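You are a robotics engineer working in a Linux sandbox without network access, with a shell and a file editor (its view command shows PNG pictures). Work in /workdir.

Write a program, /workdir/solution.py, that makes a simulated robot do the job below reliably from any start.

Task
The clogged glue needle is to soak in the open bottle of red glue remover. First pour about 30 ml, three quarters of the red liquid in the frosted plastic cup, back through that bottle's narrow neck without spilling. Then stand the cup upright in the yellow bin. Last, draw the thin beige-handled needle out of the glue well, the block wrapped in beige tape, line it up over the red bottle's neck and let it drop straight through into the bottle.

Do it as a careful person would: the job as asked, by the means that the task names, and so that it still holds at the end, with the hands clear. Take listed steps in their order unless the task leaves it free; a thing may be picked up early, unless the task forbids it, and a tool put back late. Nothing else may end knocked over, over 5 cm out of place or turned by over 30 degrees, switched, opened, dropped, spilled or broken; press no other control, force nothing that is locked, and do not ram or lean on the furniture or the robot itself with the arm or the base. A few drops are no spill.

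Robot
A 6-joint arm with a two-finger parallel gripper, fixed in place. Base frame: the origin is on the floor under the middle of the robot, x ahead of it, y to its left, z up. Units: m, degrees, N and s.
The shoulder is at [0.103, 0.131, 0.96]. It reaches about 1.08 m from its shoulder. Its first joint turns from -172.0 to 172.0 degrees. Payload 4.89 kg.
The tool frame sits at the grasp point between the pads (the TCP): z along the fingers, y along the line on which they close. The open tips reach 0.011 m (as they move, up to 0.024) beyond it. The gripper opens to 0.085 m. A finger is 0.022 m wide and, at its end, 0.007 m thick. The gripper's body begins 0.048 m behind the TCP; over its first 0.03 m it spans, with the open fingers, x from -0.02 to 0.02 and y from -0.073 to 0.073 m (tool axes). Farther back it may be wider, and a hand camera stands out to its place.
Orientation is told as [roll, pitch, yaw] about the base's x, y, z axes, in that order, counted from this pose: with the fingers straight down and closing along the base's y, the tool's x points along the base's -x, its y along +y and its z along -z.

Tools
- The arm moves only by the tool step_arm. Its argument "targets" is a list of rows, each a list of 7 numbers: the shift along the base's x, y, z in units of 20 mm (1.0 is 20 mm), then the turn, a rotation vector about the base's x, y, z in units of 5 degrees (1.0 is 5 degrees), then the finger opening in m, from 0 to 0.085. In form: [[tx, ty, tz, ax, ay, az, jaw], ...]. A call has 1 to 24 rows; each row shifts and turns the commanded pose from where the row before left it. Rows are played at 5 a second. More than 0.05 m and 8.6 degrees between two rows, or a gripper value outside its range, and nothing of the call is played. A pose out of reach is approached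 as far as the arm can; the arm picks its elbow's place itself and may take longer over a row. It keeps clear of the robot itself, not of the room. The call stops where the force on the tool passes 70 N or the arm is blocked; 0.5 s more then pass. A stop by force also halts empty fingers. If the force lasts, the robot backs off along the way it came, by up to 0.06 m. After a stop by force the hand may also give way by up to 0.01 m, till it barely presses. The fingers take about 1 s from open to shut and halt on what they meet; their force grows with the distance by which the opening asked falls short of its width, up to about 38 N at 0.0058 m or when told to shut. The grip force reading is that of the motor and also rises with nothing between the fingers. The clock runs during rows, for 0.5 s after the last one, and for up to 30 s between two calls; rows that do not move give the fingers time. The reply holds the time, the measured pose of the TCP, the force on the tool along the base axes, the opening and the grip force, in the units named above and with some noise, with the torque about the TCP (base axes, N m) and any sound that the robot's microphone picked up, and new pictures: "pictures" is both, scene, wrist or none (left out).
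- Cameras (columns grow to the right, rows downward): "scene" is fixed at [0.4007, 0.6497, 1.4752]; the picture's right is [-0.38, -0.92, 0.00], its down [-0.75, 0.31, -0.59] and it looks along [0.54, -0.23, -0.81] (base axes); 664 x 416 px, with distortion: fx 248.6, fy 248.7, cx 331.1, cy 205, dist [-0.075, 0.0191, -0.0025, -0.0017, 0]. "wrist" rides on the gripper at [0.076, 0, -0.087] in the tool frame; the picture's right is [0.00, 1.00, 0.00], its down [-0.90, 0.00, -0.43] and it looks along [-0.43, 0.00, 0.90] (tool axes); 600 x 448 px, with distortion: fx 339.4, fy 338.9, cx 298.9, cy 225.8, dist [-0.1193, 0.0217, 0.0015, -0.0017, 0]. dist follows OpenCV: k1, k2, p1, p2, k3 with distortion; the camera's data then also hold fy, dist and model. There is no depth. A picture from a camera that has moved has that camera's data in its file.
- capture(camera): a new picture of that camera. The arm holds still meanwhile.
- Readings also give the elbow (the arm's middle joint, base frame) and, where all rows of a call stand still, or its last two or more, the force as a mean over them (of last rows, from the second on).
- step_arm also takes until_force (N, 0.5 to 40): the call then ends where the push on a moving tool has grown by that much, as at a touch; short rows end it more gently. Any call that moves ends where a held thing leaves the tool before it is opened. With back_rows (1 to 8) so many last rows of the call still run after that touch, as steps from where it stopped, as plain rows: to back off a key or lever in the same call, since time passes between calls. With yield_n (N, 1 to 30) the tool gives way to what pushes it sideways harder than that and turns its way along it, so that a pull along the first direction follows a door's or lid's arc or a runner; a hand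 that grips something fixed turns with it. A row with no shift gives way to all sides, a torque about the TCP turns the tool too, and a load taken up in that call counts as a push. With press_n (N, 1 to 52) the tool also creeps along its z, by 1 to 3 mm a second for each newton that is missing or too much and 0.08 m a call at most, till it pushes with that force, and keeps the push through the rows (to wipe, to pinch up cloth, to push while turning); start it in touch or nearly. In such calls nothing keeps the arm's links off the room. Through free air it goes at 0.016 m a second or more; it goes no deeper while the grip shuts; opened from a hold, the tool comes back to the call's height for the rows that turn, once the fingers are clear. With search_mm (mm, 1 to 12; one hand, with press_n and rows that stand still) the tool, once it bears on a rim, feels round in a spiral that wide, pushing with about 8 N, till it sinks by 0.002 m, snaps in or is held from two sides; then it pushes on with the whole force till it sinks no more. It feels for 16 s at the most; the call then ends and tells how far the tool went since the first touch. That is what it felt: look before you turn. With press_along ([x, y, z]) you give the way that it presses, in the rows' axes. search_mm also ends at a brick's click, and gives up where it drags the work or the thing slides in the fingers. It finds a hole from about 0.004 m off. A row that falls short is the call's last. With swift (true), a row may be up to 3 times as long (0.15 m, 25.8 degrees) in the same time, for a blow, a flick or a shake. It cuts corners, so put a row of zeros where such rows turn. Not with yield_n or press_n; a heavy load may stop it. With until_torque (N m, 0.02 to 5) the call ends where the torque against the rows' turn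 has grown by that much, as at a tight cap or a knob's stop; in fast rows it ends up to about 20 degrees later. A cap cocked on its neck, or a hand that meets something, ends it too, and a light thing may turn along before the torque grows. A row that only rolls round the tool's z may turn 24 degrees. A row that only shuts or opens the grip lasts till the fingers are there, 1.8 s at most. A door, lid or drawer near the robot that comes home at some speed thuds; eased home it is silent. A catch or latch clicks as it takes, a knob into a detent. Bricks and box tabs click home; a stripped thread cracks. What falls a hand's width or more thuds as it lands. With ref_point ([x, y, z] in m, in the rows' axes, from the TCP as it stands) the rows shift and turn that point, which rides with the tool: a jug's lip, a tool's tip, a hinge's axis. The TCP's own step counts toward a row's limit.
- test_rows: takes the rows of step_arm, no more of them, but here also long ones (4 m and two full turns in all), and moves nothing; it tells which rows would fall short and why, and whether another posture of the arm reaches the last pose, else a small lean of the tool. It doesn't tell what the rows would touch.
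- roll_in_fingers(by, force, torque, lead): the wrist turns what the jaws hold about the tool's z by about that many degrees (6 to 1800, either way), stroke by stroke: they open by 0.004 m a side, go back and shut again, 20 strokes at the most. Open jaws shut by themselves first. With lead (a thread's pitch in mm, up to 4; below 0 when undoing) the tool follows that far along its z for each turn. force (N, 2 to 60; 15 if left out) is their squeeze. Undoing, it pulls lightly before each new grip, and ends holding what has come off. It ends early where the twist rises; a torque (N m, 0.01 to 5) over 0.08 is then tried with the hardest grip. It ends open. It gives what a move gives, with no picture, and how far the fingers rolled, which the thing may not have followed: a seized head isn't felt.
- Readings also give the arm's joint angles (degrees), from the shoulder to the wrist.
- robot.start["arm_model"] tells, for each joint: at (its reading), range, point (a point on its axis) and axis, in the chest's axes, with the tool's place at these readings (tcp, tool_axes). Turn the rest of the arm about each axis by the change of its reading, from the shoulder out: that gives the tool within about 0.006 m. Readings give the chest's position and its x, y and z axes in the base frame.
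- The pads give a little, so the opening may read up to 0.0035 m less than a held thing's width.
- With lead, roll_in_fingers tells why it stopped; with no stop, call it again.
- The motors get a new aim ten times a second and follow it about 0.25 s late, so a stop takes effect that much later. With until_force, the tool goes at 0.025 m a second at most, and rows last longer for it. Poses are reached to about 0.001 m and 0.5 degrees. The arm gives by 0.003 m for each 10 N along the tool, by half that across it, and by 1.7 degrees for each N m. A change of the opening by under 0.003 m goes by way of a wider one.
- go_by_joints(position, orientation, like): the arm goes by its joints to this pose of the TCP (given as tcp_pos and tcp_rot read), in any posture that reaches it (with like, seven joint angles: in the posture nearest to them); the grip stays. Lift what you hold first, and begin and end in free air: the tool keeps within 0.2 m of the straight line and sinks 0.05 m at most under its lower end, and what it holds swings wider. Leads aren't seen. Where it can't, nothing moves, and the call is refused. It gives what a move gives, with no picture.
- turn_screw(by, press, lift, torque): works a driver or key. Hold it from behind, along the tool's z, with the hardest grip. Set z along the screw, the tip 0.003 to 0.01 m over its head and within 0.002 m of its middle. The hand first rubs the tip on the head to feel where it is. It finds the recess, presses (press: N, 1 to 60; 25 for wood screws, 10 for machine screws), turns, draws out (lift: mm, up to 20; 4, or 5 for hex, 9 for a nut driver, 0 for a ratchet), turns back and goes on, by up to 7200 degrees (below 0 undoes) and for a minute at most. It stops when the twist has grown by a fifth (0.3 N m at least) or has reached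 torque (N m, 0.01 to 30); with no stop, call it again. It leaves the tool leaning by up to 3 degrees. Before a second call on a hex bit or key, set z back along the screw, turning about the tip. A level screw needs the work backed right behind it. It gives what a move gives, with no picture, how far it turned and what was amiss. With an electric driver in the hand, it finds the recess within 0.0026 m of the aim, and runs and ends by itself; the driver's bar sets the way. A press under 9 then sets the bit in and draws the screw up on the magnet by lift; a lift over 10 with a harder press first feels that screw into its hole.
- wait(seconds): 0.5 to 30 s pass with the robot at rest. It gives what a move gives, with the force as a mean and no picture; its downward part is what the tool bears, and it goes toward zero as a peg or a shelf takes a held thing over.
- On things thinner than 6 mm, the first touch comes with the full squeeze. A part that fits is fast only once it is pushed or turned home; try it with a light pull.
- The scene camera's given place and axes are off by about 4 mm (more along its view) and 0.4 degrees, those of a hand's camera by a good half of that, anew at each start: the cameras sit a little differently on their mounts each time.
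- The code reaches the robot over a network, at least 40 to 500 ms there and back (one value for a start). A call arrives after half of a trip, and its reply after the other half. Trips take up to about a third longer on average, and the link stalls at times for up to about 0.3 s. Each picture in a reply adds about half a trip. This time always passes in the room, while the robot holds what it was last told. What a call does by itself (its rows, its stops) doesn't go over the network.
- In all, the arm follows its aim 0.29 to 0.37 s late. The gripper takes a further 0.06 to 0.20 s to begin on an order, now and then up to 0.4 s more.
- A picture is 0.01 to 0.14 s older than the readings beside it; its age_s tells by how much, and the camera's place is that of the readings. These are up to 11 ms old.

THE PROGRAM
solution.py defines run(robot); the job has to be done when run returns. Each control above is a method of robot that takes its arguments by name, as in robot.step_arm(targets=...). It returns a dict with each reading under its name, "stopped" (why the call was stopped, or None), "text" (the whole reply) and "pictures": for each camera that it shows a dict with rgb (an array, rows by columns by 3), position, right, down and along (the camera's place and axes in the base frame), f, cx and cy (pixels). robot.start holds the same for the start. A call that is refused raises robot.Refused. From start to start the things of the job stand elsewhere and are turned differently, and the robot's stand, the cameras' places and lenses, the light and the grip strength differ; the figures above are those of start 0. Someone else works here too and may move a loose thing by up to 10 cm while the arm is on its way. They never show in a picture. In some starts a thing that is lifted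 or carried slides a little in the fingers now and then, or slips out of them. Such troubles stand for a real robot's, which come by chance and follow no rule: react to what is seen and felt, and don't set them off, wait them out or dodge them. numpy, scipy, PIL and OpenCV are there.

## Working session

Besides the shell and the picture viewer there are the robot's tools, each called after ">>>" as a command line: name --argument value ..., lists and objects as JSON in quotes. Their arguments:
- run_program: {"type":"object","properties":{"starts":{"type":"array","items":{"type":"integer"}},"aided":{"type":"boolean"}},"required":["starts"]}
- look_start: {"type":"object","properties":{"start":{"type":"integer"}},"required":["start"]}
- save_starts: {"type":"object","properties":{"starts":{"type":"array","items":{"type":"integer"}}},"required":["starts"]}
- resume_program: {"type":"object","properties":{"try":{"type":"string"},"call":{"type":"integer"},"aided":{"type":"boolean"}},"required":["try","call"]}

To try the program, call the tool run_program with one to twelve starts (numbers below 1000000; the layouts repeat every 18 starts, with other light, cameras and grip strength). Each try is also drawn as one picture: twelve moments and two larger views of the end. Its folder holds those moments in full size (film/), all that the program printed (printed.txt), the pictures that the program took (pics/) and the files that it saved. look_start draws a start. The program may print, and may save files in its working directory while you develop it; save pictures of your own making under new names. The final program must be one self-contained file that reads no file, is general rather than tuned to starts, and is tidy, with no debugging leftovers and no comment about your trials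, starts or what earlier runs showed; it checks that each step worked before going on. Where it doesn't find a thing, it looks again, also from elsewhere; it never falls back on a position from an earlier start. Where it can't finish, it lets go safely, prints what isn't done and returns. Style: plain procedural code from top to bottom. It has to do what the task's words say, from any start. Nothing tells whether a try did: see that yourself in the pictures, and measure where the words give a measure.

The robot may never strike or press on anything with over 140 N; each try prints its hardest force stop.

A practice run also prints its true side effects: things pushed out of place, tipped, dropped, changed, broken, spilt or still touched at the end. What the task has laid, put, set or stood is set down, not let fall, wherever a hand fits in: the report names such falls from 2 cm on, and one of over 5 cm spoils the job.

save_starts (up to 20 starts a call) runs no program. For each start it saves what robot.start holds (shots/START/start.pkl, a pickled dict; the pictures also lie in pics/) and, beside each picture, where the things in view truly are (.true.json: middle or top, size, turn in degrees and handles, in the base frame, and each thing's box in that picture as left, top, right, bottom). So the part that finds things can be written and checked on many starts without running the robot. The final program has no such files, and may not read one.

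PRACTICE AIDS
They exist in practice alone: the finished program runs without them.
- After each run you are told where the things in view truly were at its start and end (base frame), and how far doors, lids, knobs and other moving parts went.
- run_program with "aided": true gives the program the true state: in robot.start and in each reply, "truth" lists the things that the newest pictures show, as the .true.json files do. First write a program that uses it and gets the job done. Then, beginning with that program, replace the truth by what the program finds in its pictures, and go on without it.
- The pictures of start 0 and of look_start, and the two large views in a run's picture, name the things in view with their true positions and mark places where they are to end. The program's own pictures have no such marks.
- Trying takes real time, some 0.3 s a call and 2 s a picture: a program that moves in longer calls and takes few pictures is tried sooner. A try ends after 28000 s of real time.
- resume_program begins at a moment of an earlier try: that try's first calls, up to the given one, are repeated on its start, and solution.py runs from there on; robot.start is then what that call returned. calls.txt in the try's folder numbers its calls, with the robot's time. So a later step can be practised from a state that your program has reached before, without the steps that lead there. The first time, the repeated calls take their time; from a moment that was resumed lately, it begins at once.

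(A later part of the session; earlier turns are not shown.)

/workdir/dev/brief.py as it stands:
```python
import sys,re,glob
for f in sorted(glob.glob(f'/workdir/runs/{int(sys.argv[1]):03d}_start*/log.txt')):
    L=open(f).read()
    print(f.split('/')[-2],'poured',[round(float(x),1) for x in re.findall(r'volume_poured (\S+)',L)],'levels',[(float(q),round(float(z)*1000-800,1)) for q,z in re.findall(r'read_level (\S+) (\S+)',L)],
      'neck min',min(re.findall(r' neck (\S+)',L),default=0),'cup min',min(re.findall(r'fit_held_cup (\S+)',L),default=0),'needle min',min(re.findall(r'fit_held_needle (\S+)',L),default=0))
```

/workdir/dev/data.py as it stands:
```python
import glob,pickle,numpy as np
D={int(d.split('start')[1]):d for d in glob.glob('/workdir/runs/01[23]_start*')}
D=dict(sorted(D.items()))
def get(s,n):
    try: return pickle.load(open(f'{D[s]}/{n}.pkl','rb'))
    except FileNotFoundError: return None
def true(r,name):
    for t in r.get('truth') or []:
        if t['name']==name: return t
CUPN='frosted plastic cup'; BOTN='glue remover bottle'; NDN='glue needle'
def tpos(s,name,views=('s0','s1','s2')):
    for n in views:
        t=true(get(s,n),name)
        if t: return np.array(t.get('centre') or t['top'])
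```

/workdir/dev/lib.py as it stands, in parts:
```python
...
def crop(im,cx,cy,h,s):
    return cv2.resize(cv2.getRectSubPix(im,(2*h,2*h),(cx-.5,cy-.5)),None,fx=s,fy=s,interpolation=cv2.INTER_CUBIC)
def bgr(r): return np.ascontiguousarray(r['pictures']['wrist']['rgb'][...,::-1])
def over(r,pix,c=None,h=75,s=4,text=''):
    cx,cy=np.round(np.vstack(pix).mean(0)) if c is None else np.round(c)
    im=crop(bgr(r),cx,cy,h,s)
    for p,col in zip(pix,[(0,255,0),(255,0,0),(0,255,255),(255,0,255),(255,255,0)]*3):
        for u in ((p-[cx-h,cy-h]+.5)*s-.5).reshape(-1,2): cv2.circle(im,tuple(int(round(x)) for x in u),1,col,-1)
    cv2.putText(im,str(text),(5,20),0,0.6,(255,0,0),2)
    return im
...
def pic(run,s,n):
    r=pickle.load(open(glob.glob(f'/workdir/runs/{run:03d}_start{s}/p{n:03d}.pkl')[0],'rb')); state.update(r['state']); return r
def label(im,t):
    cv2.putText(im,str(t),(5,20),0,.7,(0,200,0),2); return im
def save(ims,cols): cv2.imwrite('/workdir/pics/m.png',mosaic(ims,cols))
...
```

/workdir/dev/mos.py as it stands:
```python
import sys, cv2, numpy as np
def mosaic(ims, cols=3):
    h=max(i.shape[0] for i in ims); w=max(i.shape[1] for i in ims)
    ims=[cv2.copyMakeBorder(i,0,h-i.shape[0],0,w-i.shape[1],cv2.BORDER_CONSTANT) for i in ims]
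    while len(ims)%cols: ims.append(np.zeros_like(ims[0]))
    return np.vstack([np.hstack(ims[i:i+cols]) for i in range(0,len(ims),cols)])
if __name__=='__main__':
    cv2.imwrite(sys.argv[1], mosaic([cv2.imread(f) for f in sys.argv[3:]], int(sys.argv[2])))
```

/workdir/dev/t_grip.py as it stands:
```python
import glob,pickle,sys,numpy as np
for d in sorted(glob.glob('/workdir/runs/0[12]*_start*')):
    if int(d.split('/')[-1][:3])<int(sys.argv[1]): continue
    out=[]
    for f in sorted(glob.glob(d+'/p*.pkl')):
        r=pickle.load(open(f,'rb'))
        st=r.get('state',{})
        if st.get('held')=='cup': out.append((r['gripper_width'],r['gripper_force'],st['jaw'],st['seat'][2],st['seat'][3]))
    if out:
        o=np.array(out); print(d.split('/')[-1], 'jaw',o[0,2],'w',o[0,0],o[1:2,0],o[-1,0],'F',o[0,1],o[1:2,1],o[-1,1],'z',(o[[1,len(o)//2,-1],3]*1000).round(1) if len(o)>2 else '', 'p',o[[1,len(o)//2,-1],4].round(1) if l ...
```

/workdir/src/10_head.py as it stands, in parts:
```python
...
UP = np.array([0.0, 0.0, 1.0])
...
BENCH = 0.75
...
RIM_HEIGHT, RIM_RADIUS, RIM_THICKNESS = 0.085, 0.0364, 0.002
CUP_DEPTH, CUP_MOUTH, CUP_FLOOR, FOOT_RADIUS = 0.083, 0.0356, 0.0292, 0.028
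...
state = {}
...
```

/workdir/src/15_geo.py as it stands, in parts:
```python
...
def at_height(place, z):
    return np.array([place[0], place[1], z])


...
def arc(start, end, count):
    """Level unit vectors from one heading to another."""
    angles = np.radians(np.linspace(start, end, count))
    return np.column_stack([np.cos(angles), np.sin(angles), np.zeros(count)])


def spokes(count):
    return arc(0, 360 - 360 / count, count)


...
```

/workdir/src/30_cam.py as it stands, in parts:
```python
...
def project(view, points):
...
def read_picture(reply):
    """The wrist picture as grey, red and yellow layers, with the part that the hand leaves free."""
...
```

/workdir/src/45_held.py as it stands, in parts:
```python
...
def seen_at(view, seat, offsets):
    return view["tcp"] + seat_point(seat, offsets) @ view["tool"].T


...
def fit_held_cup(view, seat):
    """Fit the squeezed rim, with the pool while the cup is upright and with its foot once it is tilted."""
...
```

>>> run_program --starts '[0,1,2,5,7,8,9,20,21]'

```text
start 0: the program ran to its end; ended at 246 s after 79 calls; force stops 0; side effects: none; picture: runs/027_start0/film.png
truly, at the start (base frame, m): frosted plastic cup middle [0.497, 0.601, 0.793], turned -27.0 degrees; glue remover bottle middle [0.568, 0.781, 0.816], turned -6.0 degrees; reject bin top [0.83, 0.198, 0.754], turned -26.0 degrees
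truly, at the end (base frame, m): frosted plastic cup middle [0.829, 0.196, 0.797], turned -106.0 degrees; glue remover bottle middle [0.568, 0.781, 0.816], turned -6.0 degrees; lid middle [0.689, 0.617, 0.868], turned 115.0 degrees; lid middle [0.636, 0.849, 0.758], turned -45.0 degrees; glue bottle middle [0.689, 0.617, 0.811], turned 115.0 degrees; tank hull middle [0.314, 0.734, 0.759], turned 35.0 degrees; spare wheel middle [0.658, 0.542, 0.751], turned -45.0 degrees; spare wheel middle [0.691, 0.543, 0.753], turned -45.0 degrees; hatch cover middle [0.675, 0.52, 0.752], turned -5.0 degrees; hatch cover middle [0.688, 0.52, 0.755], turned 25.0 degrees; domed cream lid middle [0.76, 0.561, 0.779], turned -45.0 degrees; spare wheel middle [0.689, 0.521, 0.753], turned -45.0 degrees; wheel dish middle [0.697, 0.515, 0.757], turned -45.0 degrees; armour plate middle [0.71, 0.526, 0.752], turned -5.0 degrees; hand cream pot middle [0.76, 0.561, 0.759], turned -45.0 degrees; hair tie middle [0.761, 0.558, 0.752]
truly, parts that move: tweezer arm turns from 0 (shut) to 6 (open) degrees: -0 at the start, -0 to -0 on the way, -0 at the end
About 29 ml have gone into the bottle.
All steps were carried out.

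start 1: the program ran to its end; ended at 237 s after 82 calls; force stops 0; side effects: none; picture: runs/027_start1/film.png
truly, at the start (base frame, m): frosted plastic cup middle [0.543, 0.652, 0.793], turned 138.0 degrees; glue remover bottle middle [0.742, 0.697, 0.816], turned -67.0 degrees; glue needle middle [0.583, 0.52, 0.788], turned -44.0 degrees
truly, at the end (base frame, m): frosted plastic cup middle [0.856, 0.178, 0.797], turned -4.0 degrees; glue remover bottle middle [0.742, 0.697, 0.816], turned -67.0 degrees; lid middle [0.69, 0.617, 0.868], turned 115.0 degrees; glue bottle middle [0.69, 0.617, 0.811], turned 115.0 degrees; domed cream lid middle [0.76, 0.56, 0.779], turned -45.0 degrees; hand cream pot middle [0.76, 0.56, 0.759], turned -45.0 degrees; bag of spare wheels middle [0.806, 0.619, 0.754]; spare wheel middle [0.692, 0.543, 0.753], turned -45.0 degrees; hair tie middle [0.761, 0.558, 0.752]; armour plate middle [0.711, 0.526, 0.752], turned -5.0 degrees; rolled tape stub middle [0.728, 0.523, 0.754], turned -42.0 degrees; spare wheel middle [0.689, 0.52, 0.753], turned -45.0 degrees; wheel dish middle [0.697, 0.515, 0.757], turned -45.0 degrees; hatch cover middle [0.716, 0.516, 0.752], turned -45.0 degrees; armour plate middle [0.724, 0.515, 0.752], turned -25.0 degrees; hatch cover middle [0.699, 0.511, 0.752], turned 45.0 degrees
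truly, parts that move: tweezer arm turns from 0 (shut) to 6 (open) degrees: -0 at the start, -0 to -0 on the way, -0 at the end
About 27 ml have gone into the bottle.
All steps were carried out.

start 2: the program ran to its end; ended at 499 s after 159 calls; force stops 0; side effects: none; picture: runs/027_start2/film.png
truly, at the start (base frame, m): frosted plastic cup middle [0.42, 0.758, 0.793], turned -1.0 degrees; glue remover bottle middle [0.327, 0.582, 0.816], turned -80.0 degrees; reject bin top [0.775, 0.16, 0.754], turned -68.0 degrees; glue needle middle [0.512, 0.52, 0.788], turned -44.0 degrees
truly, at the end (base frame, m): frosted plastic cup middle [0.776, 0.16, 0.797], turned -72.0 degrees; glue remover bottle middle [0.327, 0.582, 0.816], turned -80.0 degrees; tank hull middle [0.366, 0.462, 0.762], turned -58.0 degrees; armour plate middle [0.394, 0.547, 0.751], turned 5.0 degrees; black dipping cap middle [0.46, 0.493, 0.754], turned -45.0 degrees; taped glue well middle [0.514, 0.514, 0.769], turned -45.0 degrees; tank hull middle [0.244, 0.734, 0.759], turned 35.0 degrees; tweezer arm middle [0.446, 0.364, 0.757], turned to -0.0 degrees (shut 0.0, open 6.0); hook dish middle [0.512, 0.424, 0.757], turned -45.0 degrees; steel tweezers middle [0.453, 0.367, 0.757], turned 123.0 degrees; lid middle [0.619, 0.617, 0.868], turned 115.0 degrees; spare wheel middle [0.587, 0.542, 0.751], turned -45.0 degrees; glue bottle middle [0.619, 0.617, 0.811], turned 115.0 degrees; hatch cover middle [0.588, 0.486, 0.751], turned 15.0 degrees; hatch cover middle [0.6, 0.507, 0.752], turned -45.0 degrees; hatch cover middle [0.605, 0.52, 0.752], turned -5.0 degrees
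truly, parts that move: tweezer arm turns from 0 (shut) to 6 (open) degrees: -0 at the start, -0 to -0 on the way, -0 at the end; counting scale tare button slides from 0 (shut) to 2 (open) mm: -0 at the start, -0 to -0 on the way, -0 at the end
About 30 ml have gone into the bottle.
Trying again: the needle is not in the fingers.
Trying again: the needle can't be held over the bottle with this grip.
Trying again: the needle is not in front of the fingers.
All steps were carried out.

start 5: the program ran to its end; ended at 235 s after 80 calls; force stops 0; side effects: none; picture: runs/027_start5/film.png
truly, at the start (base frame, m): frosted plastic cup middle [0.293, 0.813, 0.793], turned 26.0 degrees; glue remover bottle middle [0.25, 0.602, 0.816], turned 139.0 degrees; glue needle middle [0.441, 0.52, 0.788], turned -44.0 degrees
truly, at the end (base frame, m): frosted plastic cup middle [0.719, 0.224, 0.797], turned -169.0 degrees; glue remover bottle middle [0.25, 0.602, 0.816], turned 139.0 degrees; tank hull middle [0.296, 0.462, 0.762], turned -58.0 degrees; armour plate middle [0.324, 0.547, 0.751], turned 5.0 degrees; black dipping cap middle [0.389, 0.493, 0.754], turned -45.0 degrees; tank hull middle [0.173, 0.734, 0.759], turned 35.0 degrees; taped glue well middle [0.442, 0.513, 0.769], turned -46.0 degrees; tweezer arm middle [0.375, 0.364, 0.757], turned to -0.0 degrees (shut 0.0, open 6.0); lid middle [0.548, 0.617, 0.868], turned 115.0 degrees; hook dish middle [0.441, 0.424, 0.757], turned -45.0 degrees; steel tweezers middle [0.382, 0.367, 0.757], turned 123.0 degrees; spare wheel middle [0.517, 0.542, 0.751], turned -45.0 degrees; glue bottle middle [0.548, 0.617, 0.811], turned 115.0 degrees; hatch cover middle [0.517, 0.486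, 0.751], turned 15.0 degrees; hatch cover middle [0.529, 0.507, 0.752], turned -45.0 degrees; hatch cover middle [0.534, 0.52, 0.752], turned -5.0 degrees
truly, parts that move: dial turns from 0 (shut) to 355 (open) degrees: 0 at the start, 0 to 0 on the way, 0 at the end; tweezer arm turns from 0 (shut) to 6 (open) degrees: -0 at the start, -0 to -0 on the way, -0 at the end
About 31 ml have gone into the bottle.
All steps were carried out.

start 7: the program ran to its end; ended at 279 s after 92 calls; force stops 0; side effects: none; picture: runs/027_start7/film.png
truly, at the start (base frame, m): frosted plastic cup middle [0.387, 0.627, 0.793], turned 104.0 degrees; glue remover bottle middle [0.538, 0.86, 0.816], turned 27.0 degrees
truly, at the end (base frame, m): frosted plastic cup middle [0.849, 0.209, 0.797], turned 83.0 degrees; glue remover bottle middle [0.538, 0.86, 0.816], turned 27.0 degrees; lid middle [0.636, 0.849, 0.758], turned -45.0 degrees; lid middle [0.689, 0.617, 0.868], turned 115.0 degrees; tank hull middle [0.314, 0.734, 0.759], turned 35.0 degrees; glue bottle middle [0.689, 0.617, 0.811], turned 115.0 degrees; taped glue well middle [0.585, 0.515, 0.769], turned -44.0 degrees; black dipping cap middle [0.531, 0.493, 0.754], turned -45.0 degrees; domed cream lid middle [0.76, 0.561, 0.779], turned -45.0 degrees; tank hull middle [0.437, 0.463, 0.762], turned -58.0 degrees; hand cream pot middle [0.76, 0.561, 0.759], turned -45.0 degrees; wheel dish middle [0.697, 0.515, 0.757], turned -45.0 degrees; bag of spare wheels middle [0.805, 0.62, 0.754]
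truly, parts that move: tweezer arm turns from 0 (shut) to 6 (open) degrees: -0 at the start, -0 to -0 on the way, -0 at the end; dial turns from 0 (shut) to 355 (open) degrees: 0 at the start, 0 to 0 on the way, 0 at the end; counting scale tare button slides from 0 (shut) to 2 (open) mm: -0 at the start, -0 to -0 on the way, -0 at the end
Trying again: the cup is not seen in the fingers.
About 34 ml have gone into the bottle.
All steps were carried out.

start 8: the program ran to its end; ended at 274 s after 79 calls; force stops 0; side effects: none; picture: runs/027_start8/film.png
truly, at the start (base frame, m): frosted plastic cup middle [0.324, 0.764, 0.793], turned 63.0 degrees; glue remover bottle middle [0.45, 0.774, 0.816], turned -147.0 degrees; reject bin top [0.742, 0.119, 0.754], turned -139.0 degrees; glue needle middle [0.476, 0.485, 0.788], turned -44.0 degrees; lid middle [0.583, 0.582, 0.868], turned 115.0 degrees; hook dish middle [0.476, 0.388, 0.757], turned -45.0 degrees; steel tweezers middle [0.417, 0.332, 0.757], turned 123.0 degrees; tweezer arm middle [0.41, 0.329, 0.757], turned to -0.0 degrees (shut 0.0, open 6.0); plate dish middle [0.575, 0.387, 0.757], turned -45.0 degrees; taped glue well middle [0.479, 0.479, 0.769], turned -45.0 degrees; black dipping cap middle [0.424, 0.458, 0.754], turned -45.0 degrees; tank hull middle [0.331, 0.427, 0.762], turned -58.0 degrees; hatch dish middle [0.605, 0.294, 0.757], turned -45.0 degrees; glue bottle middle [0.583, 0.582, 0.811], turned 115.0 degrees; wheel dish middle [0.591, 0.48, 0.757], turned -45.0 degrees; spare wheel middle [0.552, 0.507, 0.751], turned -45.0 degrees
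truly, at the end (base frame, m): frosted plastic cup middle [0.745, 0.119, 0.797], turned 0.0 degrees; glue remover bottle middle [0.45, 0.774, 0.816], turned -147.0 degrees; lid middle [0.583, 0.582, 0.868], turned 115.0 degrees; lid middle [0.53, 0.813, 0.758], turned -45.0 degrees; glue bottle middle [0.583, 0.582, 0.811], turned 115.0 degrees; tank hull middle [0.208, 0.699, 0.759], turned 35.0 degrees; taped glue well middle [0.479, 0.479, 0.769], turned -45.0 degrees; black dipping cap middle [0.424, 0.458, 0.754], turned -45.0 degrees; domed cream lid middle [0.654, 0.525, 0.779], turned -45.0 degrees; wheel dish middle [0.591, 0.48, 0.757], turned -45.0 degrees; hair tie middle [0.655, 0.523, 0.752]; bag of spare wheels middle [0.699, 0.584, 0.754]; tank hull middle [0.331, 0.427, 0.762], turned -58.0 degrees; hook dish middle [0.476, 0.388, 0.757], turned -45.0 degrees; plate dish middle [0.575, 0.387, 0.757], turned -45.0 degrees
truly, parts that move: tweezer arm turns from 0 (shut) to 6 (open) degrees: -0 at the start, -0 to -0 on the way, -0 at the end; dial turns from 0 (shut) to 355 (open) degrees: 0 at the start, 0 to 0 on the way, 0 at the end; counting scale tare button slides from 0 (shut) to 2 (open) mm: -0 at the start, -0 to -0 on the way, -0 at the end
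About 28 ml have gone into the bottle.
All steps were carried out.

start 9: the program ran to its end; ended at 354 s after 122 calls; force stops 0; side effects: none; picture: runs/027_start9/film.png
truly, at the start (base frame, m): frosted plastic cup middle [0.331, 0.827, 0.793], turned -167.0 degrees; glue remover bottle middle [0.381, 0.935, 0.816], turned -106.0 degrees; glue needle middle [0.476, 0.556, 0.788], turned -44.0 degrees; tweezer arm middle [0.41, 0.4, 0.757], turned to -0.0 degrees (shut 0.0, open 6.0); steel tweezers middle [0.417, 0.403, 0.757], turned 123.0 degrees
truly, at the end (base frame, m): frosted plastic cup middle [0.799, 0.264, 0.797], turned -74.0 degrees; glue remover bottle middle [0.382, 0.935, 0.816], turned -106.0 degrees; lid middle [0.53, 0.884, 0.758], turned -45.0 degrees; tank hull middle [0.208, 0.769, 0.759], turned 35.0 degrees; glue bottle middle [0.583, 0.652, 0.811], turned 115.0 degrees; taped glue well middle [0.479, 0.55, 0.769], turned -45.0 degrees; black dipping cap middle [0.424, 0.529, 0.754], turned -45.0 degrees; tank hull middle [0.331, 0.498, 0.762], turned -58.0 degrees; dial middle [0.162, 1.238, 0.798], turned to 0.0 degrees (shut 0.0, open 355.0)
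truly, parts that move: tweezer arm turns from 0 (shut) to 6 (open) degrees: -0 at the start, -0 to -0 on the way, -0 at the end; dial turns from 0 (shut) to 355 (open) degrees: 0 at the start, 0 to 0 on the way, 0 at the end; counting scale tare button slides from 0 (shut) to 2 (open) mm: -0 at the start, -0 to -0 on the way, -0 at the end
Trying again: the cup is not seen in the fingers.
Trying again: the cup is not seen in the fingers.
Trying again: the cup is not seen in the fingers.
Trying again: the bottle can't be reached with this grip.
Trying again: the cup is not seen in the fingers.
About 29 ml have gone into the bottle.
All steps were carried out.

start 20: the program ran to its end; ended at 317 s after 99 calls; force stops 0; side effects: none; picture: runs/027_start20/film.png
truly, at the start (base frame, m): frosted plastic cup middle [0.42, 0.758, 0.793], turned -1.0 degrees; glue remover bottle middle [0.327, 0.582, 0.816], turned -80.0 degrees; glue needle middle [0.512, 0.52, 0.788], turned -44.0 degrees
truly, at the end (base frame, m): frosted plastic cup middle [0.773, 0.16, 0.797], turned 166.0 degrees; glue remover bottle middle [0.327, 0.582, 0.816], turned -80.0 degrees; tank hull middle [0.366, 0.463, 0.762], turned -58.0 degrees; armour plate middle [0.394, 0.547, 0.751], turned 5.0 degrees; black dipping cap middle [0.46, 0.493, 0.754], turned -45.0 degrees; taped glue well middle [0.514, 0.514, 0.769], turned -45.0 degrees; tank hull middle [0.244, 0.734, 0.759], turned 35.0 degrees; tweezer arm middle [0.446, 0.364, 0.757], turned to -0.0 degrees (shut 0.0, open 6.0); steel tweezers middle [0.452, 0.368, 0.757], turned 123.0 degrees; hook dish middle [0.512, 0.424, 0.757], turned -45.0 degrees; lid middle [0.619, 0.617, 0.868], turned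 115.0 degrees; spare wheel middle [0.587, 0.542, 0.751], turned -45.0 degrees; glue bottle middle [0.619, 0.617, 0.811], turned 115.0 degrees; hatch cover middle [0.588, 0.487, 0.751], turned 15.0 degrees; hatch cover middle [0.6, 0.507, 0.752], turned -45.0 degrees; hatch cover middle [0.604, 0.52, 0.752], turned -5.0 degrees
truly, parts that move: tweezer arm turns from 0 (shut) to 6 (open) degrees: -0 at the start, -0 to -0 on the way, -0 at the end
About 31 ml have gone into the bottle.
Trying again: the needle is not in the fingers.
All steps were carried out.

start 21: the program ran to its end; ended at 239 s after 80 calls; force stops 0; side effects: none; picture: runs/027_start21/film.png
truly, at the start (base frame, m): frosted plastic cup middle [0.366, 0.604, 0.793], turned 112.0 degrees; glue remover bottle middle [0.344, 0.834, 0.816], turned -163.0 degrees; glue needle middle [0.512, 0.52, 0.788], turned -44.0 degrees; steel tweezers middle [0.453, 0.367, 0.757], turned 123.0 degrees; tweezer arm middle [0.446, 0.364, 0.757], turned to -0.0 degrees (shut 0.0, open 6.0); hook dish middle [0.512, 0.424, 0.757], turned -45.0 degrees; lid middle [0.619, 0.617, 0.868], turned 115.0 degrees; plate dish middle [0.611, 0.422, 0.757], turned -45.0 degrees; hatch dish middle [0.641, 0.329, 0.757], turned -45.0 degrees; black dipping cap middle [0.46, 0.493, 0.754], turned -45.0 degrees; taped glue well middle [0.514, 0.514, 0.769], turned -45.0 degrees; tank hull middle [0.366, 0.462, 0.762], turned -58.0 degrees; wheel dish middle [0.627, 0.515, 0.757], turned -45.0 degrees; spare wheel middle [0.587, 0.542, 0.751], turned -45.0 degrees
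truly, at the end (base frame, m): frosted plastic cup middle [0.907, 0.219, 0.797], turned -168.0 degrees; glue remover bottle middle [0.344, 0.834, 0.816], turned -163.0 degrees; tank hull middle [0.244, 0.734, 0.759], turned 35.0 degrees; lid middle [0.566, 0.849, 0.758], turned -45.0 degrees; taped glue well middle [0.515, 0.515, 0.769], turned -44.0 degrees; tank hull middle [0.366, 0.462, 0.762], turned -58.0 degrees; black dipping cap middle [0.46, 0.493, 0.754], turned -45.0 degrees
truly, parts that move: tweezer arm turns from 0 (shut) to 6 (open) degrees: -0 at the start, -0 to -0 on the way, -0 at the end; dial turns from 0 (shut) to 355 (open) degrees: 0 at the start, 0 to 0 on the way, 0 at the end; counting scale tare button slides from 0 (shut) to 2 (open) mm: -0 at the start, -0 to -0 on the way, -0 at the end
About 30 ml have gone into the bottle.
All steps were carried out.
```

```bash
cd /workdir; python3 dev/brief.py 27 | cut -c1-50,110-; python3 dev/t_grip.py 27; python3 dev/t_end.py 27; cat dev/t_end.py
```

```text
027_start0 poured [0.0, 29.2] levels [(0.9, 30.0), min 0.43 needle min 0.92
027_start1 poured [0.0, 27.4] levels [(0.83, 28.7)up min 0.35 needle min 0.56
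027_start2 poured [0.0, 29.6] levels [(0.91, 29.6)up min 0.41 needle min 0.41
027_start20 poured [0.0, 31.2] levels [(0.91, 28.9up min 0.38 needle min 0.68
027_start21 poured [0.0, 30.1] levels [(0.74, 29.0up min 0.34 needle min 0.78
027_start5 poured [0.0, 30.9] levels [(0.7, 29.3), min 0.44 needle min 0.98
027_start7 poured [0.0, 34.4] levels [(0.79, 28.7)up min 0.23 needle min 0.31
027_start8 poured [0.0, 28.2] levels [(0.8, 29.4),p min 0.38 needle min 0.84
027_start9 poured [0.0, 28.8] levels [(0.88, 29.0)up min 0.18 needle min 0.74
027_start0 jaw 0.066 w 0.0702 [0.0702] 0.0702 F 18.3 [18.2] 17.5 z [-17.4 -17.2 -16.7] p [69.7 70.6 69.9]
027_start1 jaw 0.066 w 0.0694 [0.0694] 0.0694 F 14.2 [14.3] 13.9 z [-17.2 -16.7 -16.5] p [69.8 69.9 69.4]
027_start2 jaw 0.066 w 0.0706 [0.0706] 0.0699 F 14.9 [15.2] 13.0 z [-17.5 -17.6 -17.7] p [69.6 70.8 69.8]
027_start20 jaw 0.066 w 0.0713 [0.0713] 0.0706 F 10.2 [9.9] 8.3 z [-17.5 -18.  -17.8] p [69.6 72.2 71.3]
027_start21 jaw 0.066 w 0.0703 [0.0703] 0.0699 F 12.2 [11.5] 10.0 z [-17.5 -17.8 -19. ] p [69.8 70.6 70.2]
027_start5 jaw 0.066 w 0.07 [0.07] 0.0689 F 17.1 [11.7] 9.4 z [-17.3 -18.1 -27.2] p [69.7 73.9 72. ]
027_start7 jaw 0.066 w 0.0711 [0.0706] 0.0696 F 11.1 [6.9] 5.5 z [-17.2 -23.9 -27.9] p [69.9 83.6 76. ]
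027_start8 jaw 0.066 w 0.0712 [0.0703] 0.0691 F 12.9 [12.5] 8.0 z [-17.2 -17.8 -29.6] p [69.7 72.6 75.3]
027_start9 jaw 0.066 w 0.07 [0.07] 0.0696 F 10.0 [9.6] 8.2 z [-17.3 -21.1 -25.5] p [69.8 76.9 77.3]
from lib import *
run=int(sys.argv[1]); ims=[]
for d in sorted(glob.glob(f'/workdir/runs/{run:03d}_start*')):
    s=int(d.split('start')[1]); ps=[l.split() for l in open(d+'/log.txt') if l[0]=='p']
    ns=[int(p[0][1:]) for p in ps if p[4]=='drop_the_needle/views_round'][:3]
    for n in ns:
        r=pic(run,s,n); v=read_picture(r); b=state['places']['bottle']
        c=project(v,at_height(b,BENCH+.04)); ims.append(label(np.ascontiguousarray(crop(bgr(r),*c,85,2)[::-1,::-1]),s))
save(ims,6)
```

```bash
cd /workdir && for s in 7 9; do echo == $s; awk '/^p/{h=$1" "$5" "$7" "$8} /fit_held_cup/{sub(/ *fit_held_cup/,""); print h,$0} /^  call/{print} /volume_poured [0-9]/{print}' runs/027_start$s/log.txt | cut -c1-150; done
```

```text
== 7
p6 pour/pick_up_cup p70.0 w0.0711  0.67 [ 0.0066  0.0003 -0.0161 69.6467] tilt 0.5 lip [316.6 -16.  -35.9]
p7 close_in/look_at_bottle p113.9 w0.0706  0.35 [ 0.01    0.0005 -0.0234 69.6529] tilt 44.2 lip [ 71.9   1.2 118.5]
p8 pour/hold_lip p127.7 w0.0706  0.35 [ 0.0095  0.0005 -0.0221 69.277 ] tilt 58.4 lip [ 0.5 -0.4 20.2]
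p9 volume_poured/hold_lip p129.5 w0.0706  0.34 [ 0.0095  0.0005 -0.0221 69.9261] tilt 59.4 lip [ 1.6 -0.1 10.6]
p10 volume_poured/hold_lip p132.7 w0.0706  0.32 [ 0.0094  0.0004 -0.0218 69.8848] tilt 62.7 lip [ 1.2 -0.6  9.4]
      volume_poured 0.0
p11 tip_cup/hold_lip p137.4 w0.0706  0.30 [ 0.0093  0.0004 -0.022  70.0744] tilt 67.2 lip [2.  0.2 6.2]
p12 tip_cup/hold_lip p138.7 w0.0706  0.32 [ 0.0099  0.0008 -0.0225 69.604 ] tilt 69.2 lip [ 2.3 -0.4  5.7]
p13 tip_cup/hold_lip p139.8 w0.0706  0.31 [ 0.0099  0.0008 -0.0226 70.2616] tilt 69.6 lip [ 2.8 -1.4  5.8]
p14 tip_cup/hold_lip p141.2 w0.0706  0.29 [ 0.0101  0.0005 -0.0235 73.5881] tilt 67.8 lip [ 4.6 -0.1  7.2]
p15 tip_cup/hold_lip p146.0 w0.0706  0.26 [ 0.0087  0.0004 -0.0239 83.6314] tilt 62.4 lip [ 6.8 -0.1  8.4]
p16 tip_cup/hold_lip p157.2 w0.0706  0.29 [ 0.0082  0.0014 -0.0224 73.9147] tilt 83.4 lip [-5.5 -0.4  3. ]
p17 tip_cup/hold_lip p148.6 w0.0706  0.23 [ 0.0096  0.0008 -0.0233 73.6432] tilt 75.3 lip [3.1 1.5 4.2]
p18 close_in/look_at_bottle p111.9 w0.0706  0.49 [ 0.0098  0.0004 -0.0236 73.3585] tilt 38.7 lip [ 70.9  -0.9 121.6]
p19 pour/hold_lip p131.7 w0.0706  0.39 [ 0.0091  0.0003 -0.0227 73.7713] tilt 57.9 lip [ 2.4  0.8 20.9]
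p20 volume_poured/hold_lip p133.7 w0.0706  0.39 [ 0.0091  0.0004 -0.0228 73.697 ] tilt 60.1 lip [2.4 0.3 9.4]
p21 volume_poured/hold_lip p136.7 w0.0706  0.43 [ 0.0095  0.0008 -0.0231 73.5452] tilt 63.2 lip [ 2.9 -0.1  8.5]
      volume_poured 34.41619238476949
p22 close_in/hover_over_bin p73.6 w0.0696  0.45 [ 0.0102  0.0005 -0.0276 75.9256] tilt -1.9 lip [291.5 659.3 132.6]
p24 bin_the_cup/set_cup_down p75.9 w0.0696  0.34 [ 0.0107  0.0001 -0.0284 76.1169] tilt -0.0 lip [106.6 718.6  -2.2]
p25 bin_the_cup/set_cup_down p76.0 w0.0696  0.37 [ 0.0108  0.0002 -0.0286 76.2899] tilt -0.2 lip [107.  718.5 -29.9]
  call 54 176.5 stopped in row 8: the force on the tool changed by as much a None [0.8513, 0.2101, 0.8115] [0.2, 0.1, 0.0]
== 9
p6 pour/pick_up_cup p70.0 w0.07  0.60 [ 0.0068 -0.0002 -0.0164 69.4459] tilt 0.5 lip [  15.  -115.8  -34.6]
p7 close_in/look_at_bottle p113.8 w0.07  0.40 [ 0.0086 -0.0003 -0.0199 76.6075] tilt 37.2 lip [ 74.7   1.3 120.4]
p8 pour/hold_lip p134.6 w0.07  0.24 [ 0.0081 -0.0009 -0.0191 76.8154] tilt 57.7 lip [ 0.7 -0.1 19.4]
p9 close_in/look_at_bottle p114.6 w0.0697  0.42 [ 0.0088 -0.0002 -0.0201 80.817 ] tilt 34.0 lip [ 76.6   0.8 119.1]
p10 pour/hold_lip p138.8 w0.0697  0.18 [ 0.0085 -0.0006 -0.0197 79.3541] tilt 59.3 lip [-1.1  0.4 21. ]
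p11 close_in/look_at_bottle p115.0 w0.0697  0.43 [ 0.009  -0.0001 -0.0202 82.2147] tilt 32.6 lip [ 77.9   0.3 120.9]
p12 pour/hold_lip p139.4 w0.0697  0.23 [ 0.0092 -0.0019 -0.0196 85.661 ] tilt 53.4 lip [ 3.3  2.4 21.9]
p13 close_in/look_at_bottle p115.0 w0.0697  0.42 [ 0.0085 -0.0001 -0.018  87.529 ] tilt 27.6 lip [ 79.5  -0.7 121.7]
p14 put_cup_back/set_cup_down p87.5 w0.0697  0.31 [ 0.009  -0.0002 -0.0192 90.0806] tilt -2.5 lip [155.4 -10.6  -4.4]
p15 put_cup_back/set_cup_down p90.1 w0.0697  0.32 [ 0.0087 -0.0005 -0.0185 89.4961] tilt 0.5 lip [154.2 -10.9 -36.2]
  call 34 109.5 stopped in row 7: the force on the tool changed by as much a None [0.3335, 0.8364, 0.8205] [0.6, 0.8, 0.3]
p18 pour/pick_up_cup p70.0 w0.07  0.58 [ 0.0074 -0.0001 -0.0172 69.1627] tilt 0.7 lip [   3.6 -104.6  -35.1]
p19 close_in/look_at_bottle p113.7 w0.0695  0.47 [ 0.0096  0.0001 -0.0222 76.2245] tilt 37.2 lip [ 75.    0.2 120.3]
p20 pour/hold_lip p134.2 w0.0695  0.39 [ 0.0089  0.0006 -0.0211 76.2605] tilt 57.5 lip [ 0.5 -1.1 21.2]
p21 volume_poured/hold_lip p136.2 w0.0695  0.40 [ 0.0088  0.0007 -0.0212 76.6785] tilt 59.3 lip [-0.1 -1.1 10.4]
p22 volume_poured/hold_lip p139.4 w0.0695  0.40 [ 0.0087  0.0007 -0.0212 76.6464] tilt 62.6 lip [ 0.6 -1.3  9.5]
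      volume_poured 0.0
p23 tip_cup/hold_lip p144.1 w0.0695  0.39 [ 0.0073  0.0013 -0.0209 76.9729] tilt 67.1 lip [ 0.1 -0.7  6.4]
p24 tip_cup/hold_lip p145.5 w0.0695  0.40 [ 0.0071  0.0013 -0.021  77.1427] tilt 68.2 lip [1.9 0.  6.2]
p25 tip_cup/hold_lip p146.9 w0.0701  0.41 [ 0.007   0.0014 -0.0208 77.5658] tilt 69.2 lip [-0.1 -0.5  5.8]
p26 tip_cup/hold_lip p148.3 w0.0701  0.41 [ 0.007   0.0015 -0.0208 77.487 ] tilt 70.6 lip [ 0.7 -0.5  5.4]
p27 tip_cup/hold_lip p149.7 w0.0701  0.43 [ 0.0069  0.0015 -0.0208 77.5472] tilt 71.8 lip [ 0.3 -0.3  5.5]
p28 tip_cup/hold_lip p150.9 w0.0697  0.39 [ 0.007   0.0014 -0.021  77.6386] tilt 72.7 lip [ 1.5 -0.3  5.1]
p29 tip_cup/hold_lip p152.2 w0.0699  0.38 [ 0.0072  0.0014 -0.0208 77.2945] tilt 74.4 lip [ 0.9 -0.8  4.5]
p30 tip_cup/hold_lip p153.3 w0.0699  0.32 [ 0.0078  0.0012 -0.0212 77.2043] tilt 75.8 lip [ 1.4 -0.3  3.9]
p31 tip_cup/hold_lip p154.4 w0.0693  0.32 [ 0.0073  0.0015 -0.0214 77.3188] tilt 77.0 lip [ 1.4 -0.8  4. ]
p32 tip_cup/hold_lip p155.6 w0.0693  0.34 [ 0.0084  0.0013 -0.0217 76.7952] tilt 78.8 lip [ 1.8 -0.7  2.9]
p33 tip_cup/hold_lip p156.6 w0.07  0.24 [ 0.009   0.0003 -0.0213 76.4691] tilt 79.8 lip [1.2 0.8 1.8]
p34 close_in/look_at_bottle p112.1 w0.0696  0.62 [ 0.0105 -0.     -0.0258 77.8721] tilt 34.2 lip [ 71.9  -0.2 125.4]
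p35 pour/hold_lip p135.9 w0.0696  0.48 [ 0.01   -0.0001 -0.0253 77.0168] tilt 58.4 lip [-0.3  0.8 19.3]
p36 volume_poured/hold_lip p137.5 w0.0696  0.46 [ 0.01   -0.0001 -0.0253 77.0656] tilt 60.4 lip [0.8 0.2 8.7]
p37 volume_poured/hold_lip p140.3 w0.0696  0.46 [ 0.01   -0.     -0.0253 77.0095] tilt 63.2 lip [-0.6 -0.7  7.5]
      volume_poured 28.77162324649298
p38 close_in/hover_over_bin p77.2 w0.0696  0.73 [ 0.01    0.0001 -0.0253 77.3813] tilt -0.2 lip [-357.7  682.7  126.6]
p40 bin_the_cup/set_cup_down p77.3 w0.0696  0.75 [ 0.0101  0.0001 -0.0256 77.3297] tilt -0.1 lip [-347.5  689.6   -4.5]
p41 bin_the_cup/set_cup_down p77.3 w0.0696  0.75 [ 0.0101  0.0001 -0.0256 77.3676] tilt -0.2 lip [-347.2  689.5  -32.5]
  call 83 249.5 stopped in row 8: the force on the tool changed by as much a None [0.8027, 0.2642, 0.8134] [-0.1, 0.2, 0.2]
```

View /workdir/pics/m.png

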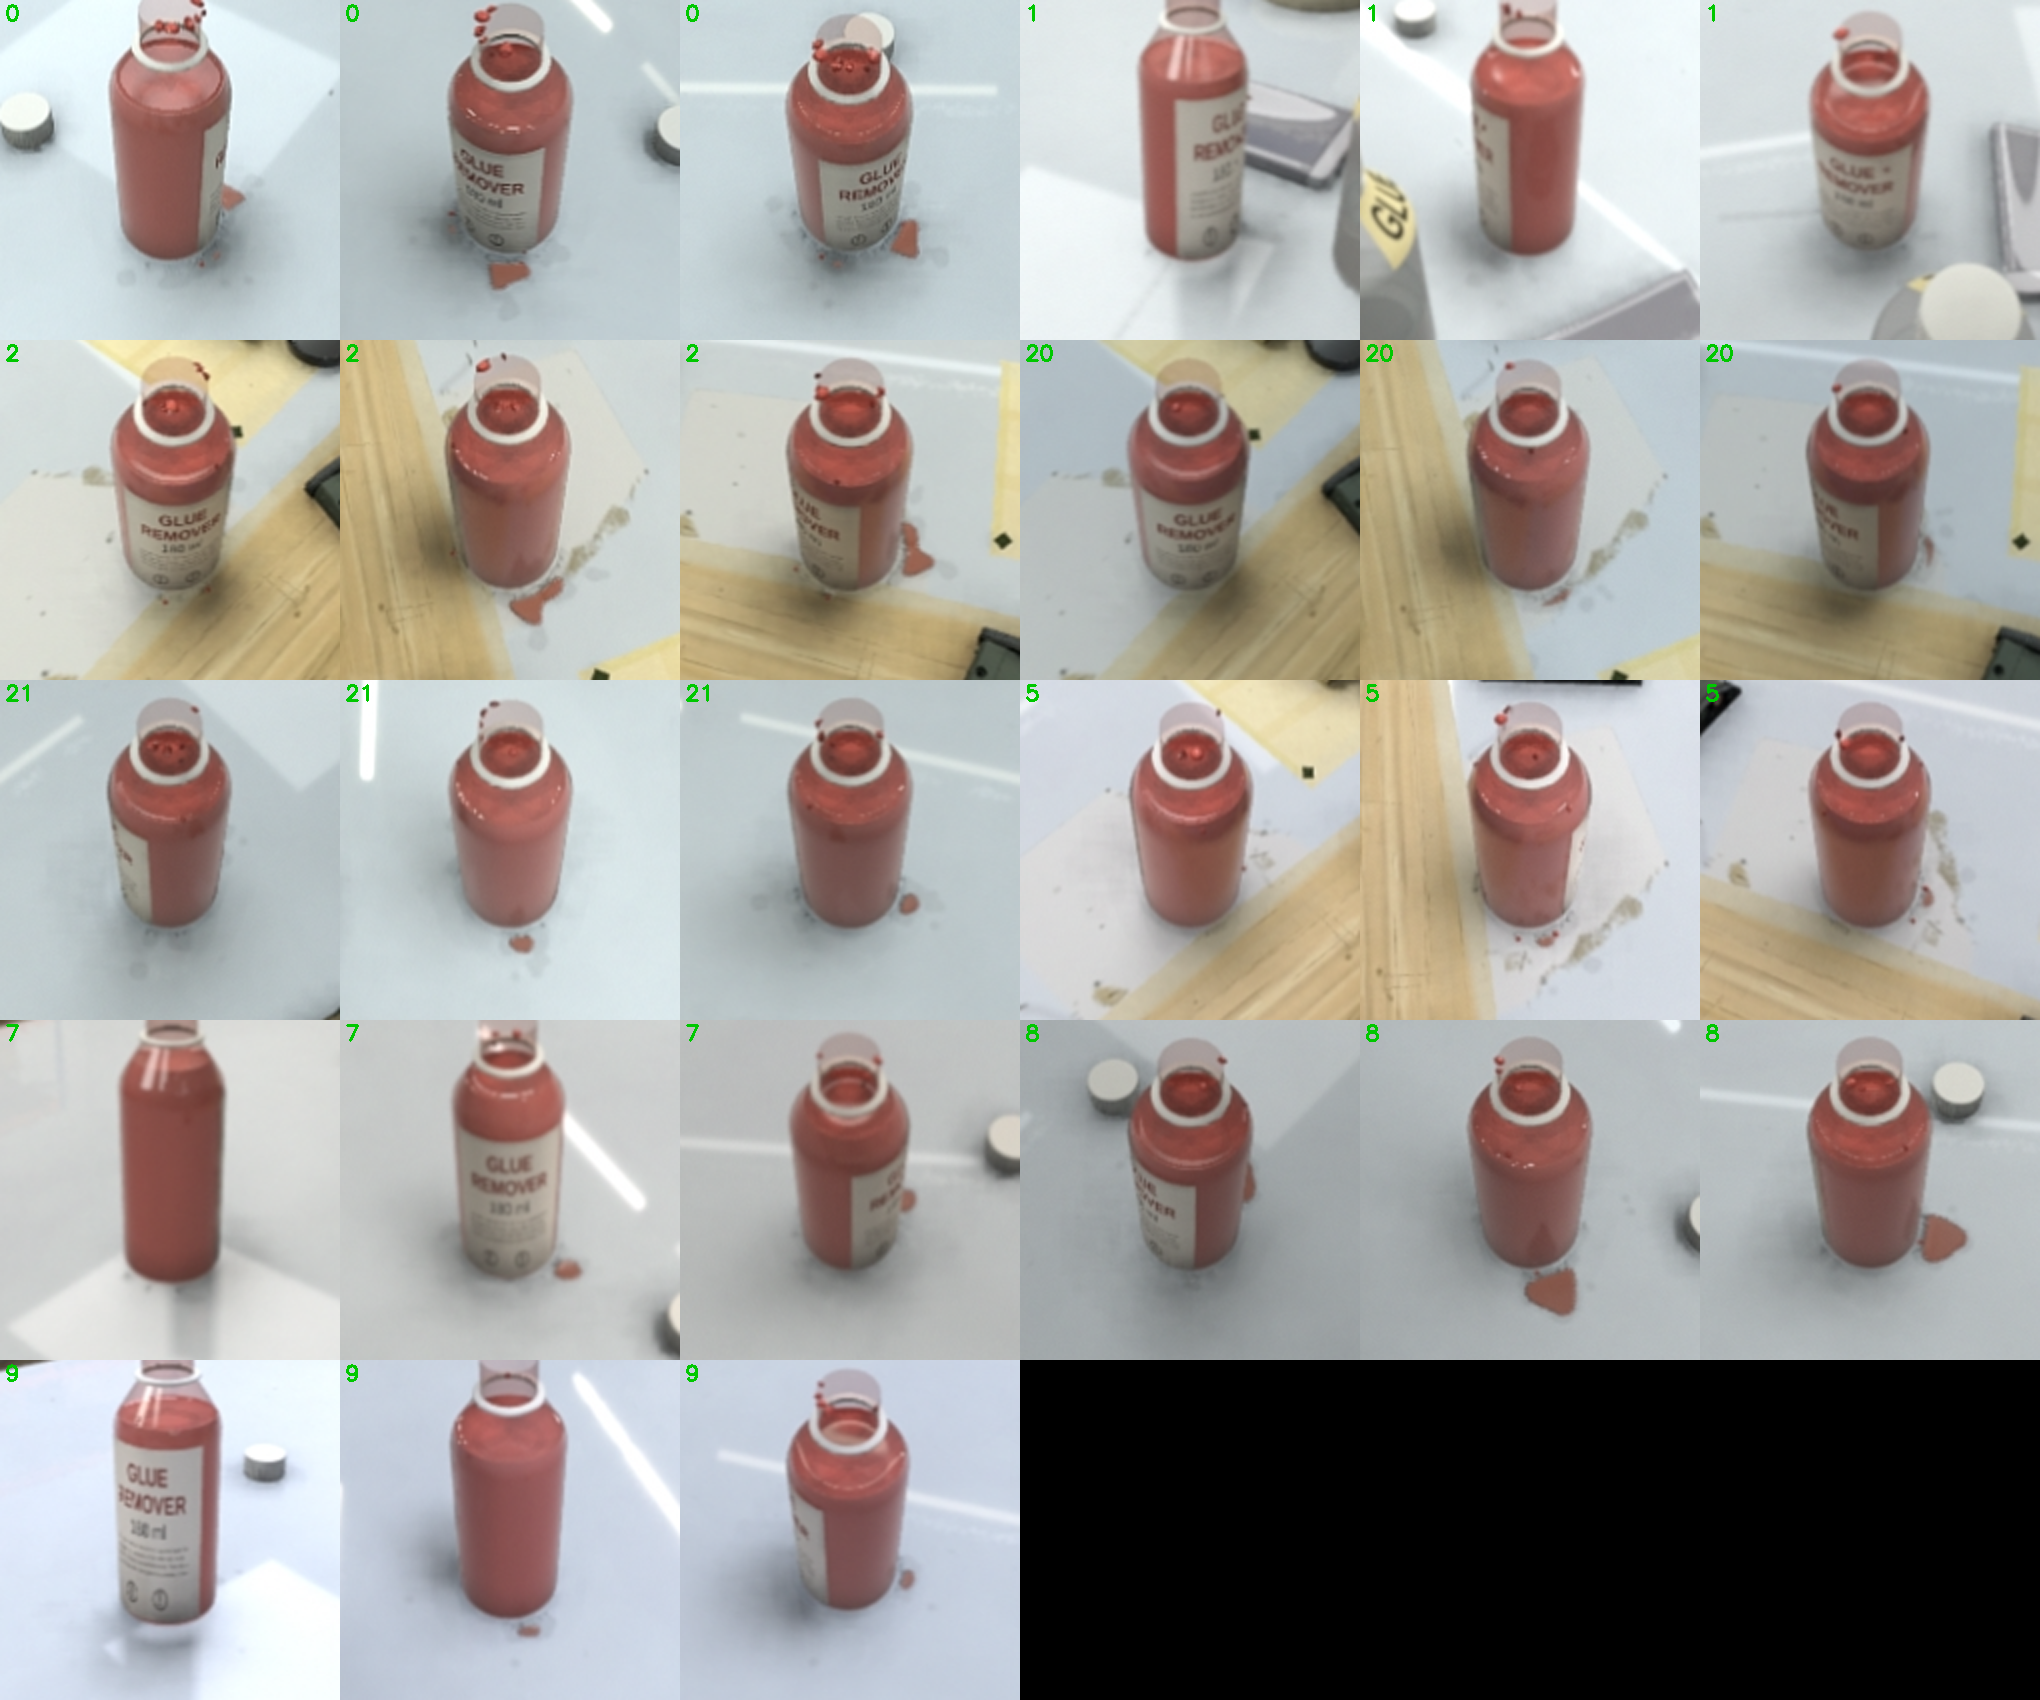

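```bash
cd /workdir && cat > dev/t_hc2.py <<'E'
from lib import *
ims=[]
for a in sys.argv[1:]:
    run,s,n=map(int,a.split(','))
    r=pic(run,s,n); v=read_picture(r); q,p=fit_held_cup(v,state['seat'])
    sq=[1, min(0.162 + 11.3 * v["width"], 1), 1]
    pix=[project(v,seen_at(v,p,RIM_RADIUS*spokes(36)*sq)),project(v,seen_at(v,p,FOOT_RADIUS*arc(100,260,12)*sq-UP*CUP_DEPTH))]
    ims.append(over(r,pix,c=(300,300),h=150,s=2,text=f'{a} {q:.2f} {p[3]:.1f}'))
save(ims,3)
E
cd dev && python3 t_hc2.py 27,7,8 27,7,15 27,7,20 27,9,8 27,9,10 27,9,33
```

```text
(no output)
```

View /workdir/pics/m.png

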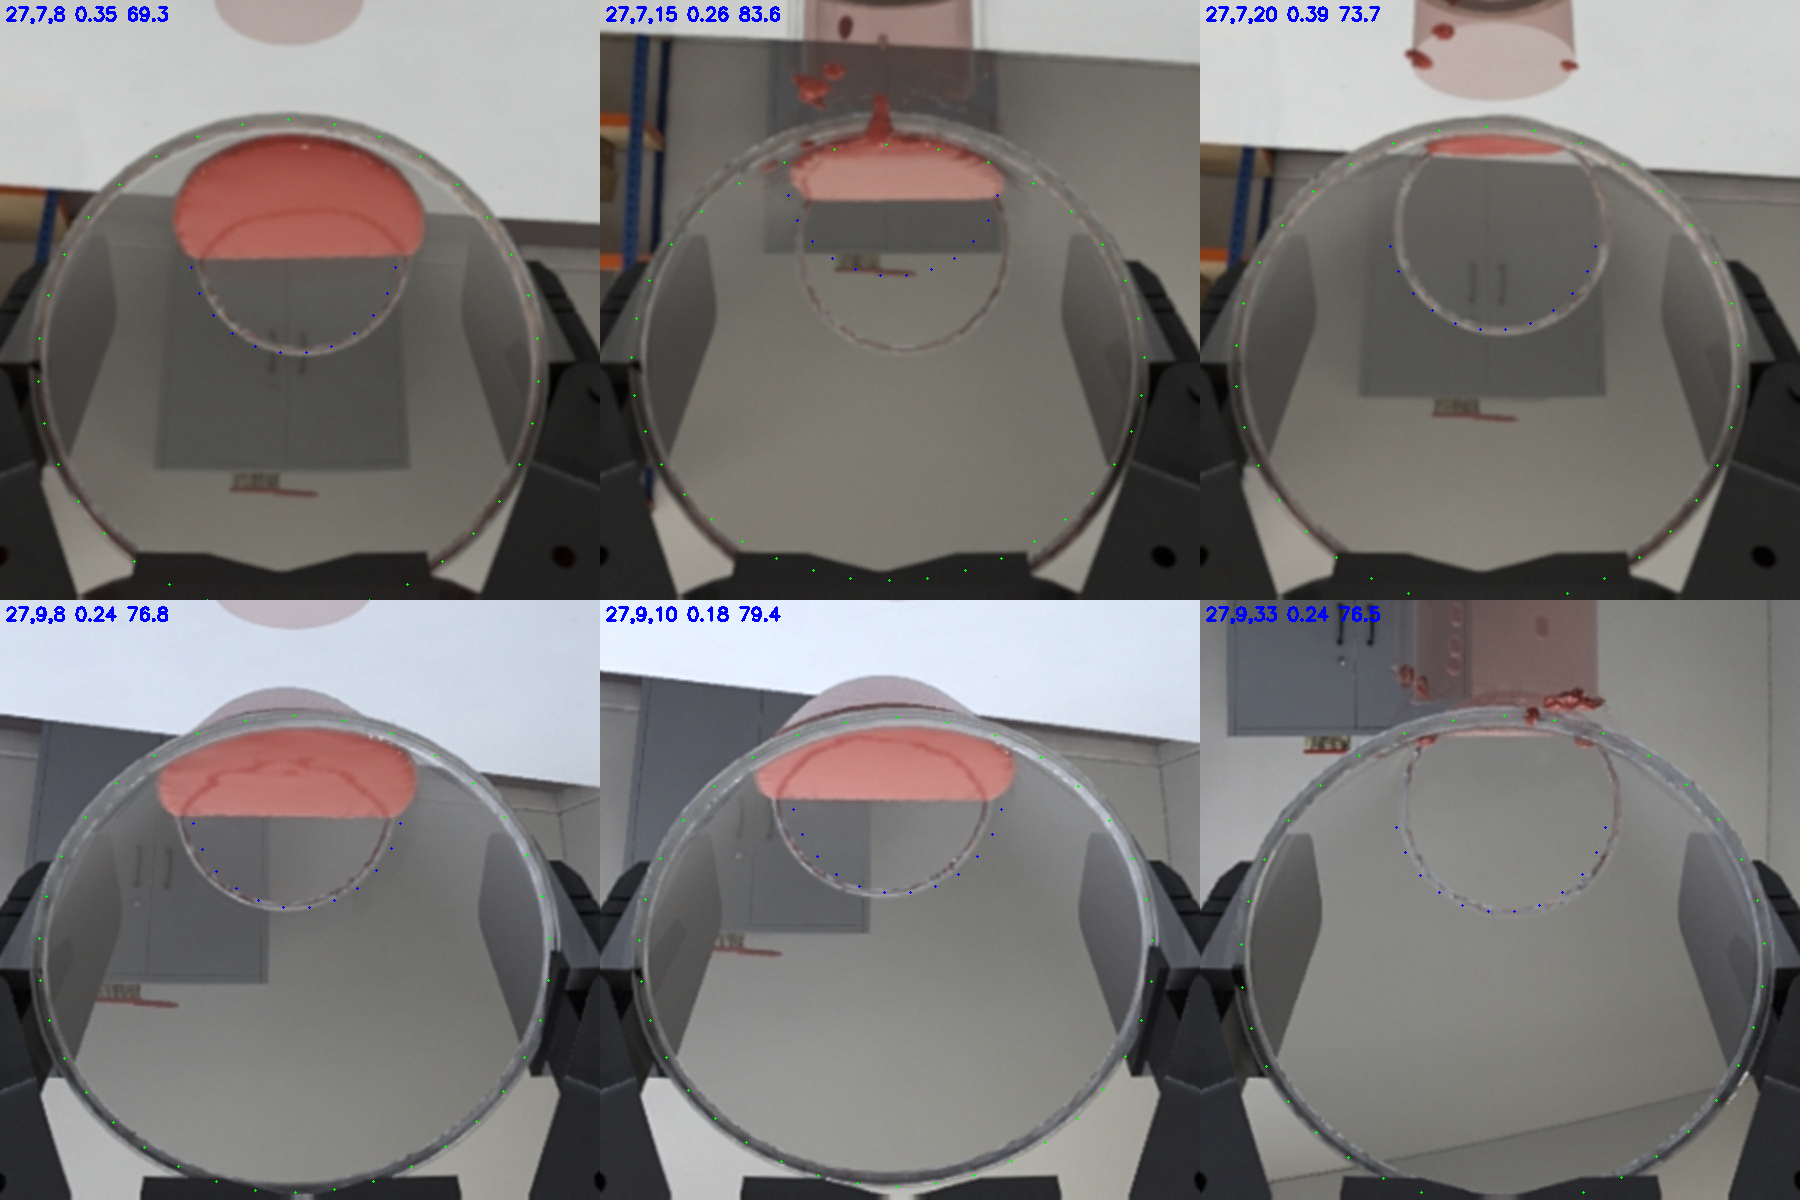

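```bash
cd /workdir && cat > dev/t_end.py <<'E'
from lib import *
ims=[]
for run in map(int,sys.argv[1:]):
  for d in sorted(glob.glob(f'/workdir/runs/{run:03d}_start*')):
    s=int(d.split('start')[1]); ps=[l.split() for l in open(d+'/log.txt') if l[0]=='p']
    ns=[int(p[0][1:]) for p in ps if p[4].endswith('views_round') and not p[4].startswith('find')][:2]
    for n in ns:
        r=pic(run,s,n); v=read_picture(r); b=state['places']['bottle']
        c=project(v,at_height(b,BENCH+.04)); ims.append(label(np.ascontiguousarray(crop(bgr(r),*c,95,1)[::-1,::-1][:,25:-25]),f'{run}/{s}'))
save(ims,10)
E
python3 dev/t_end.py 23 25
```

```text
(no output)
```

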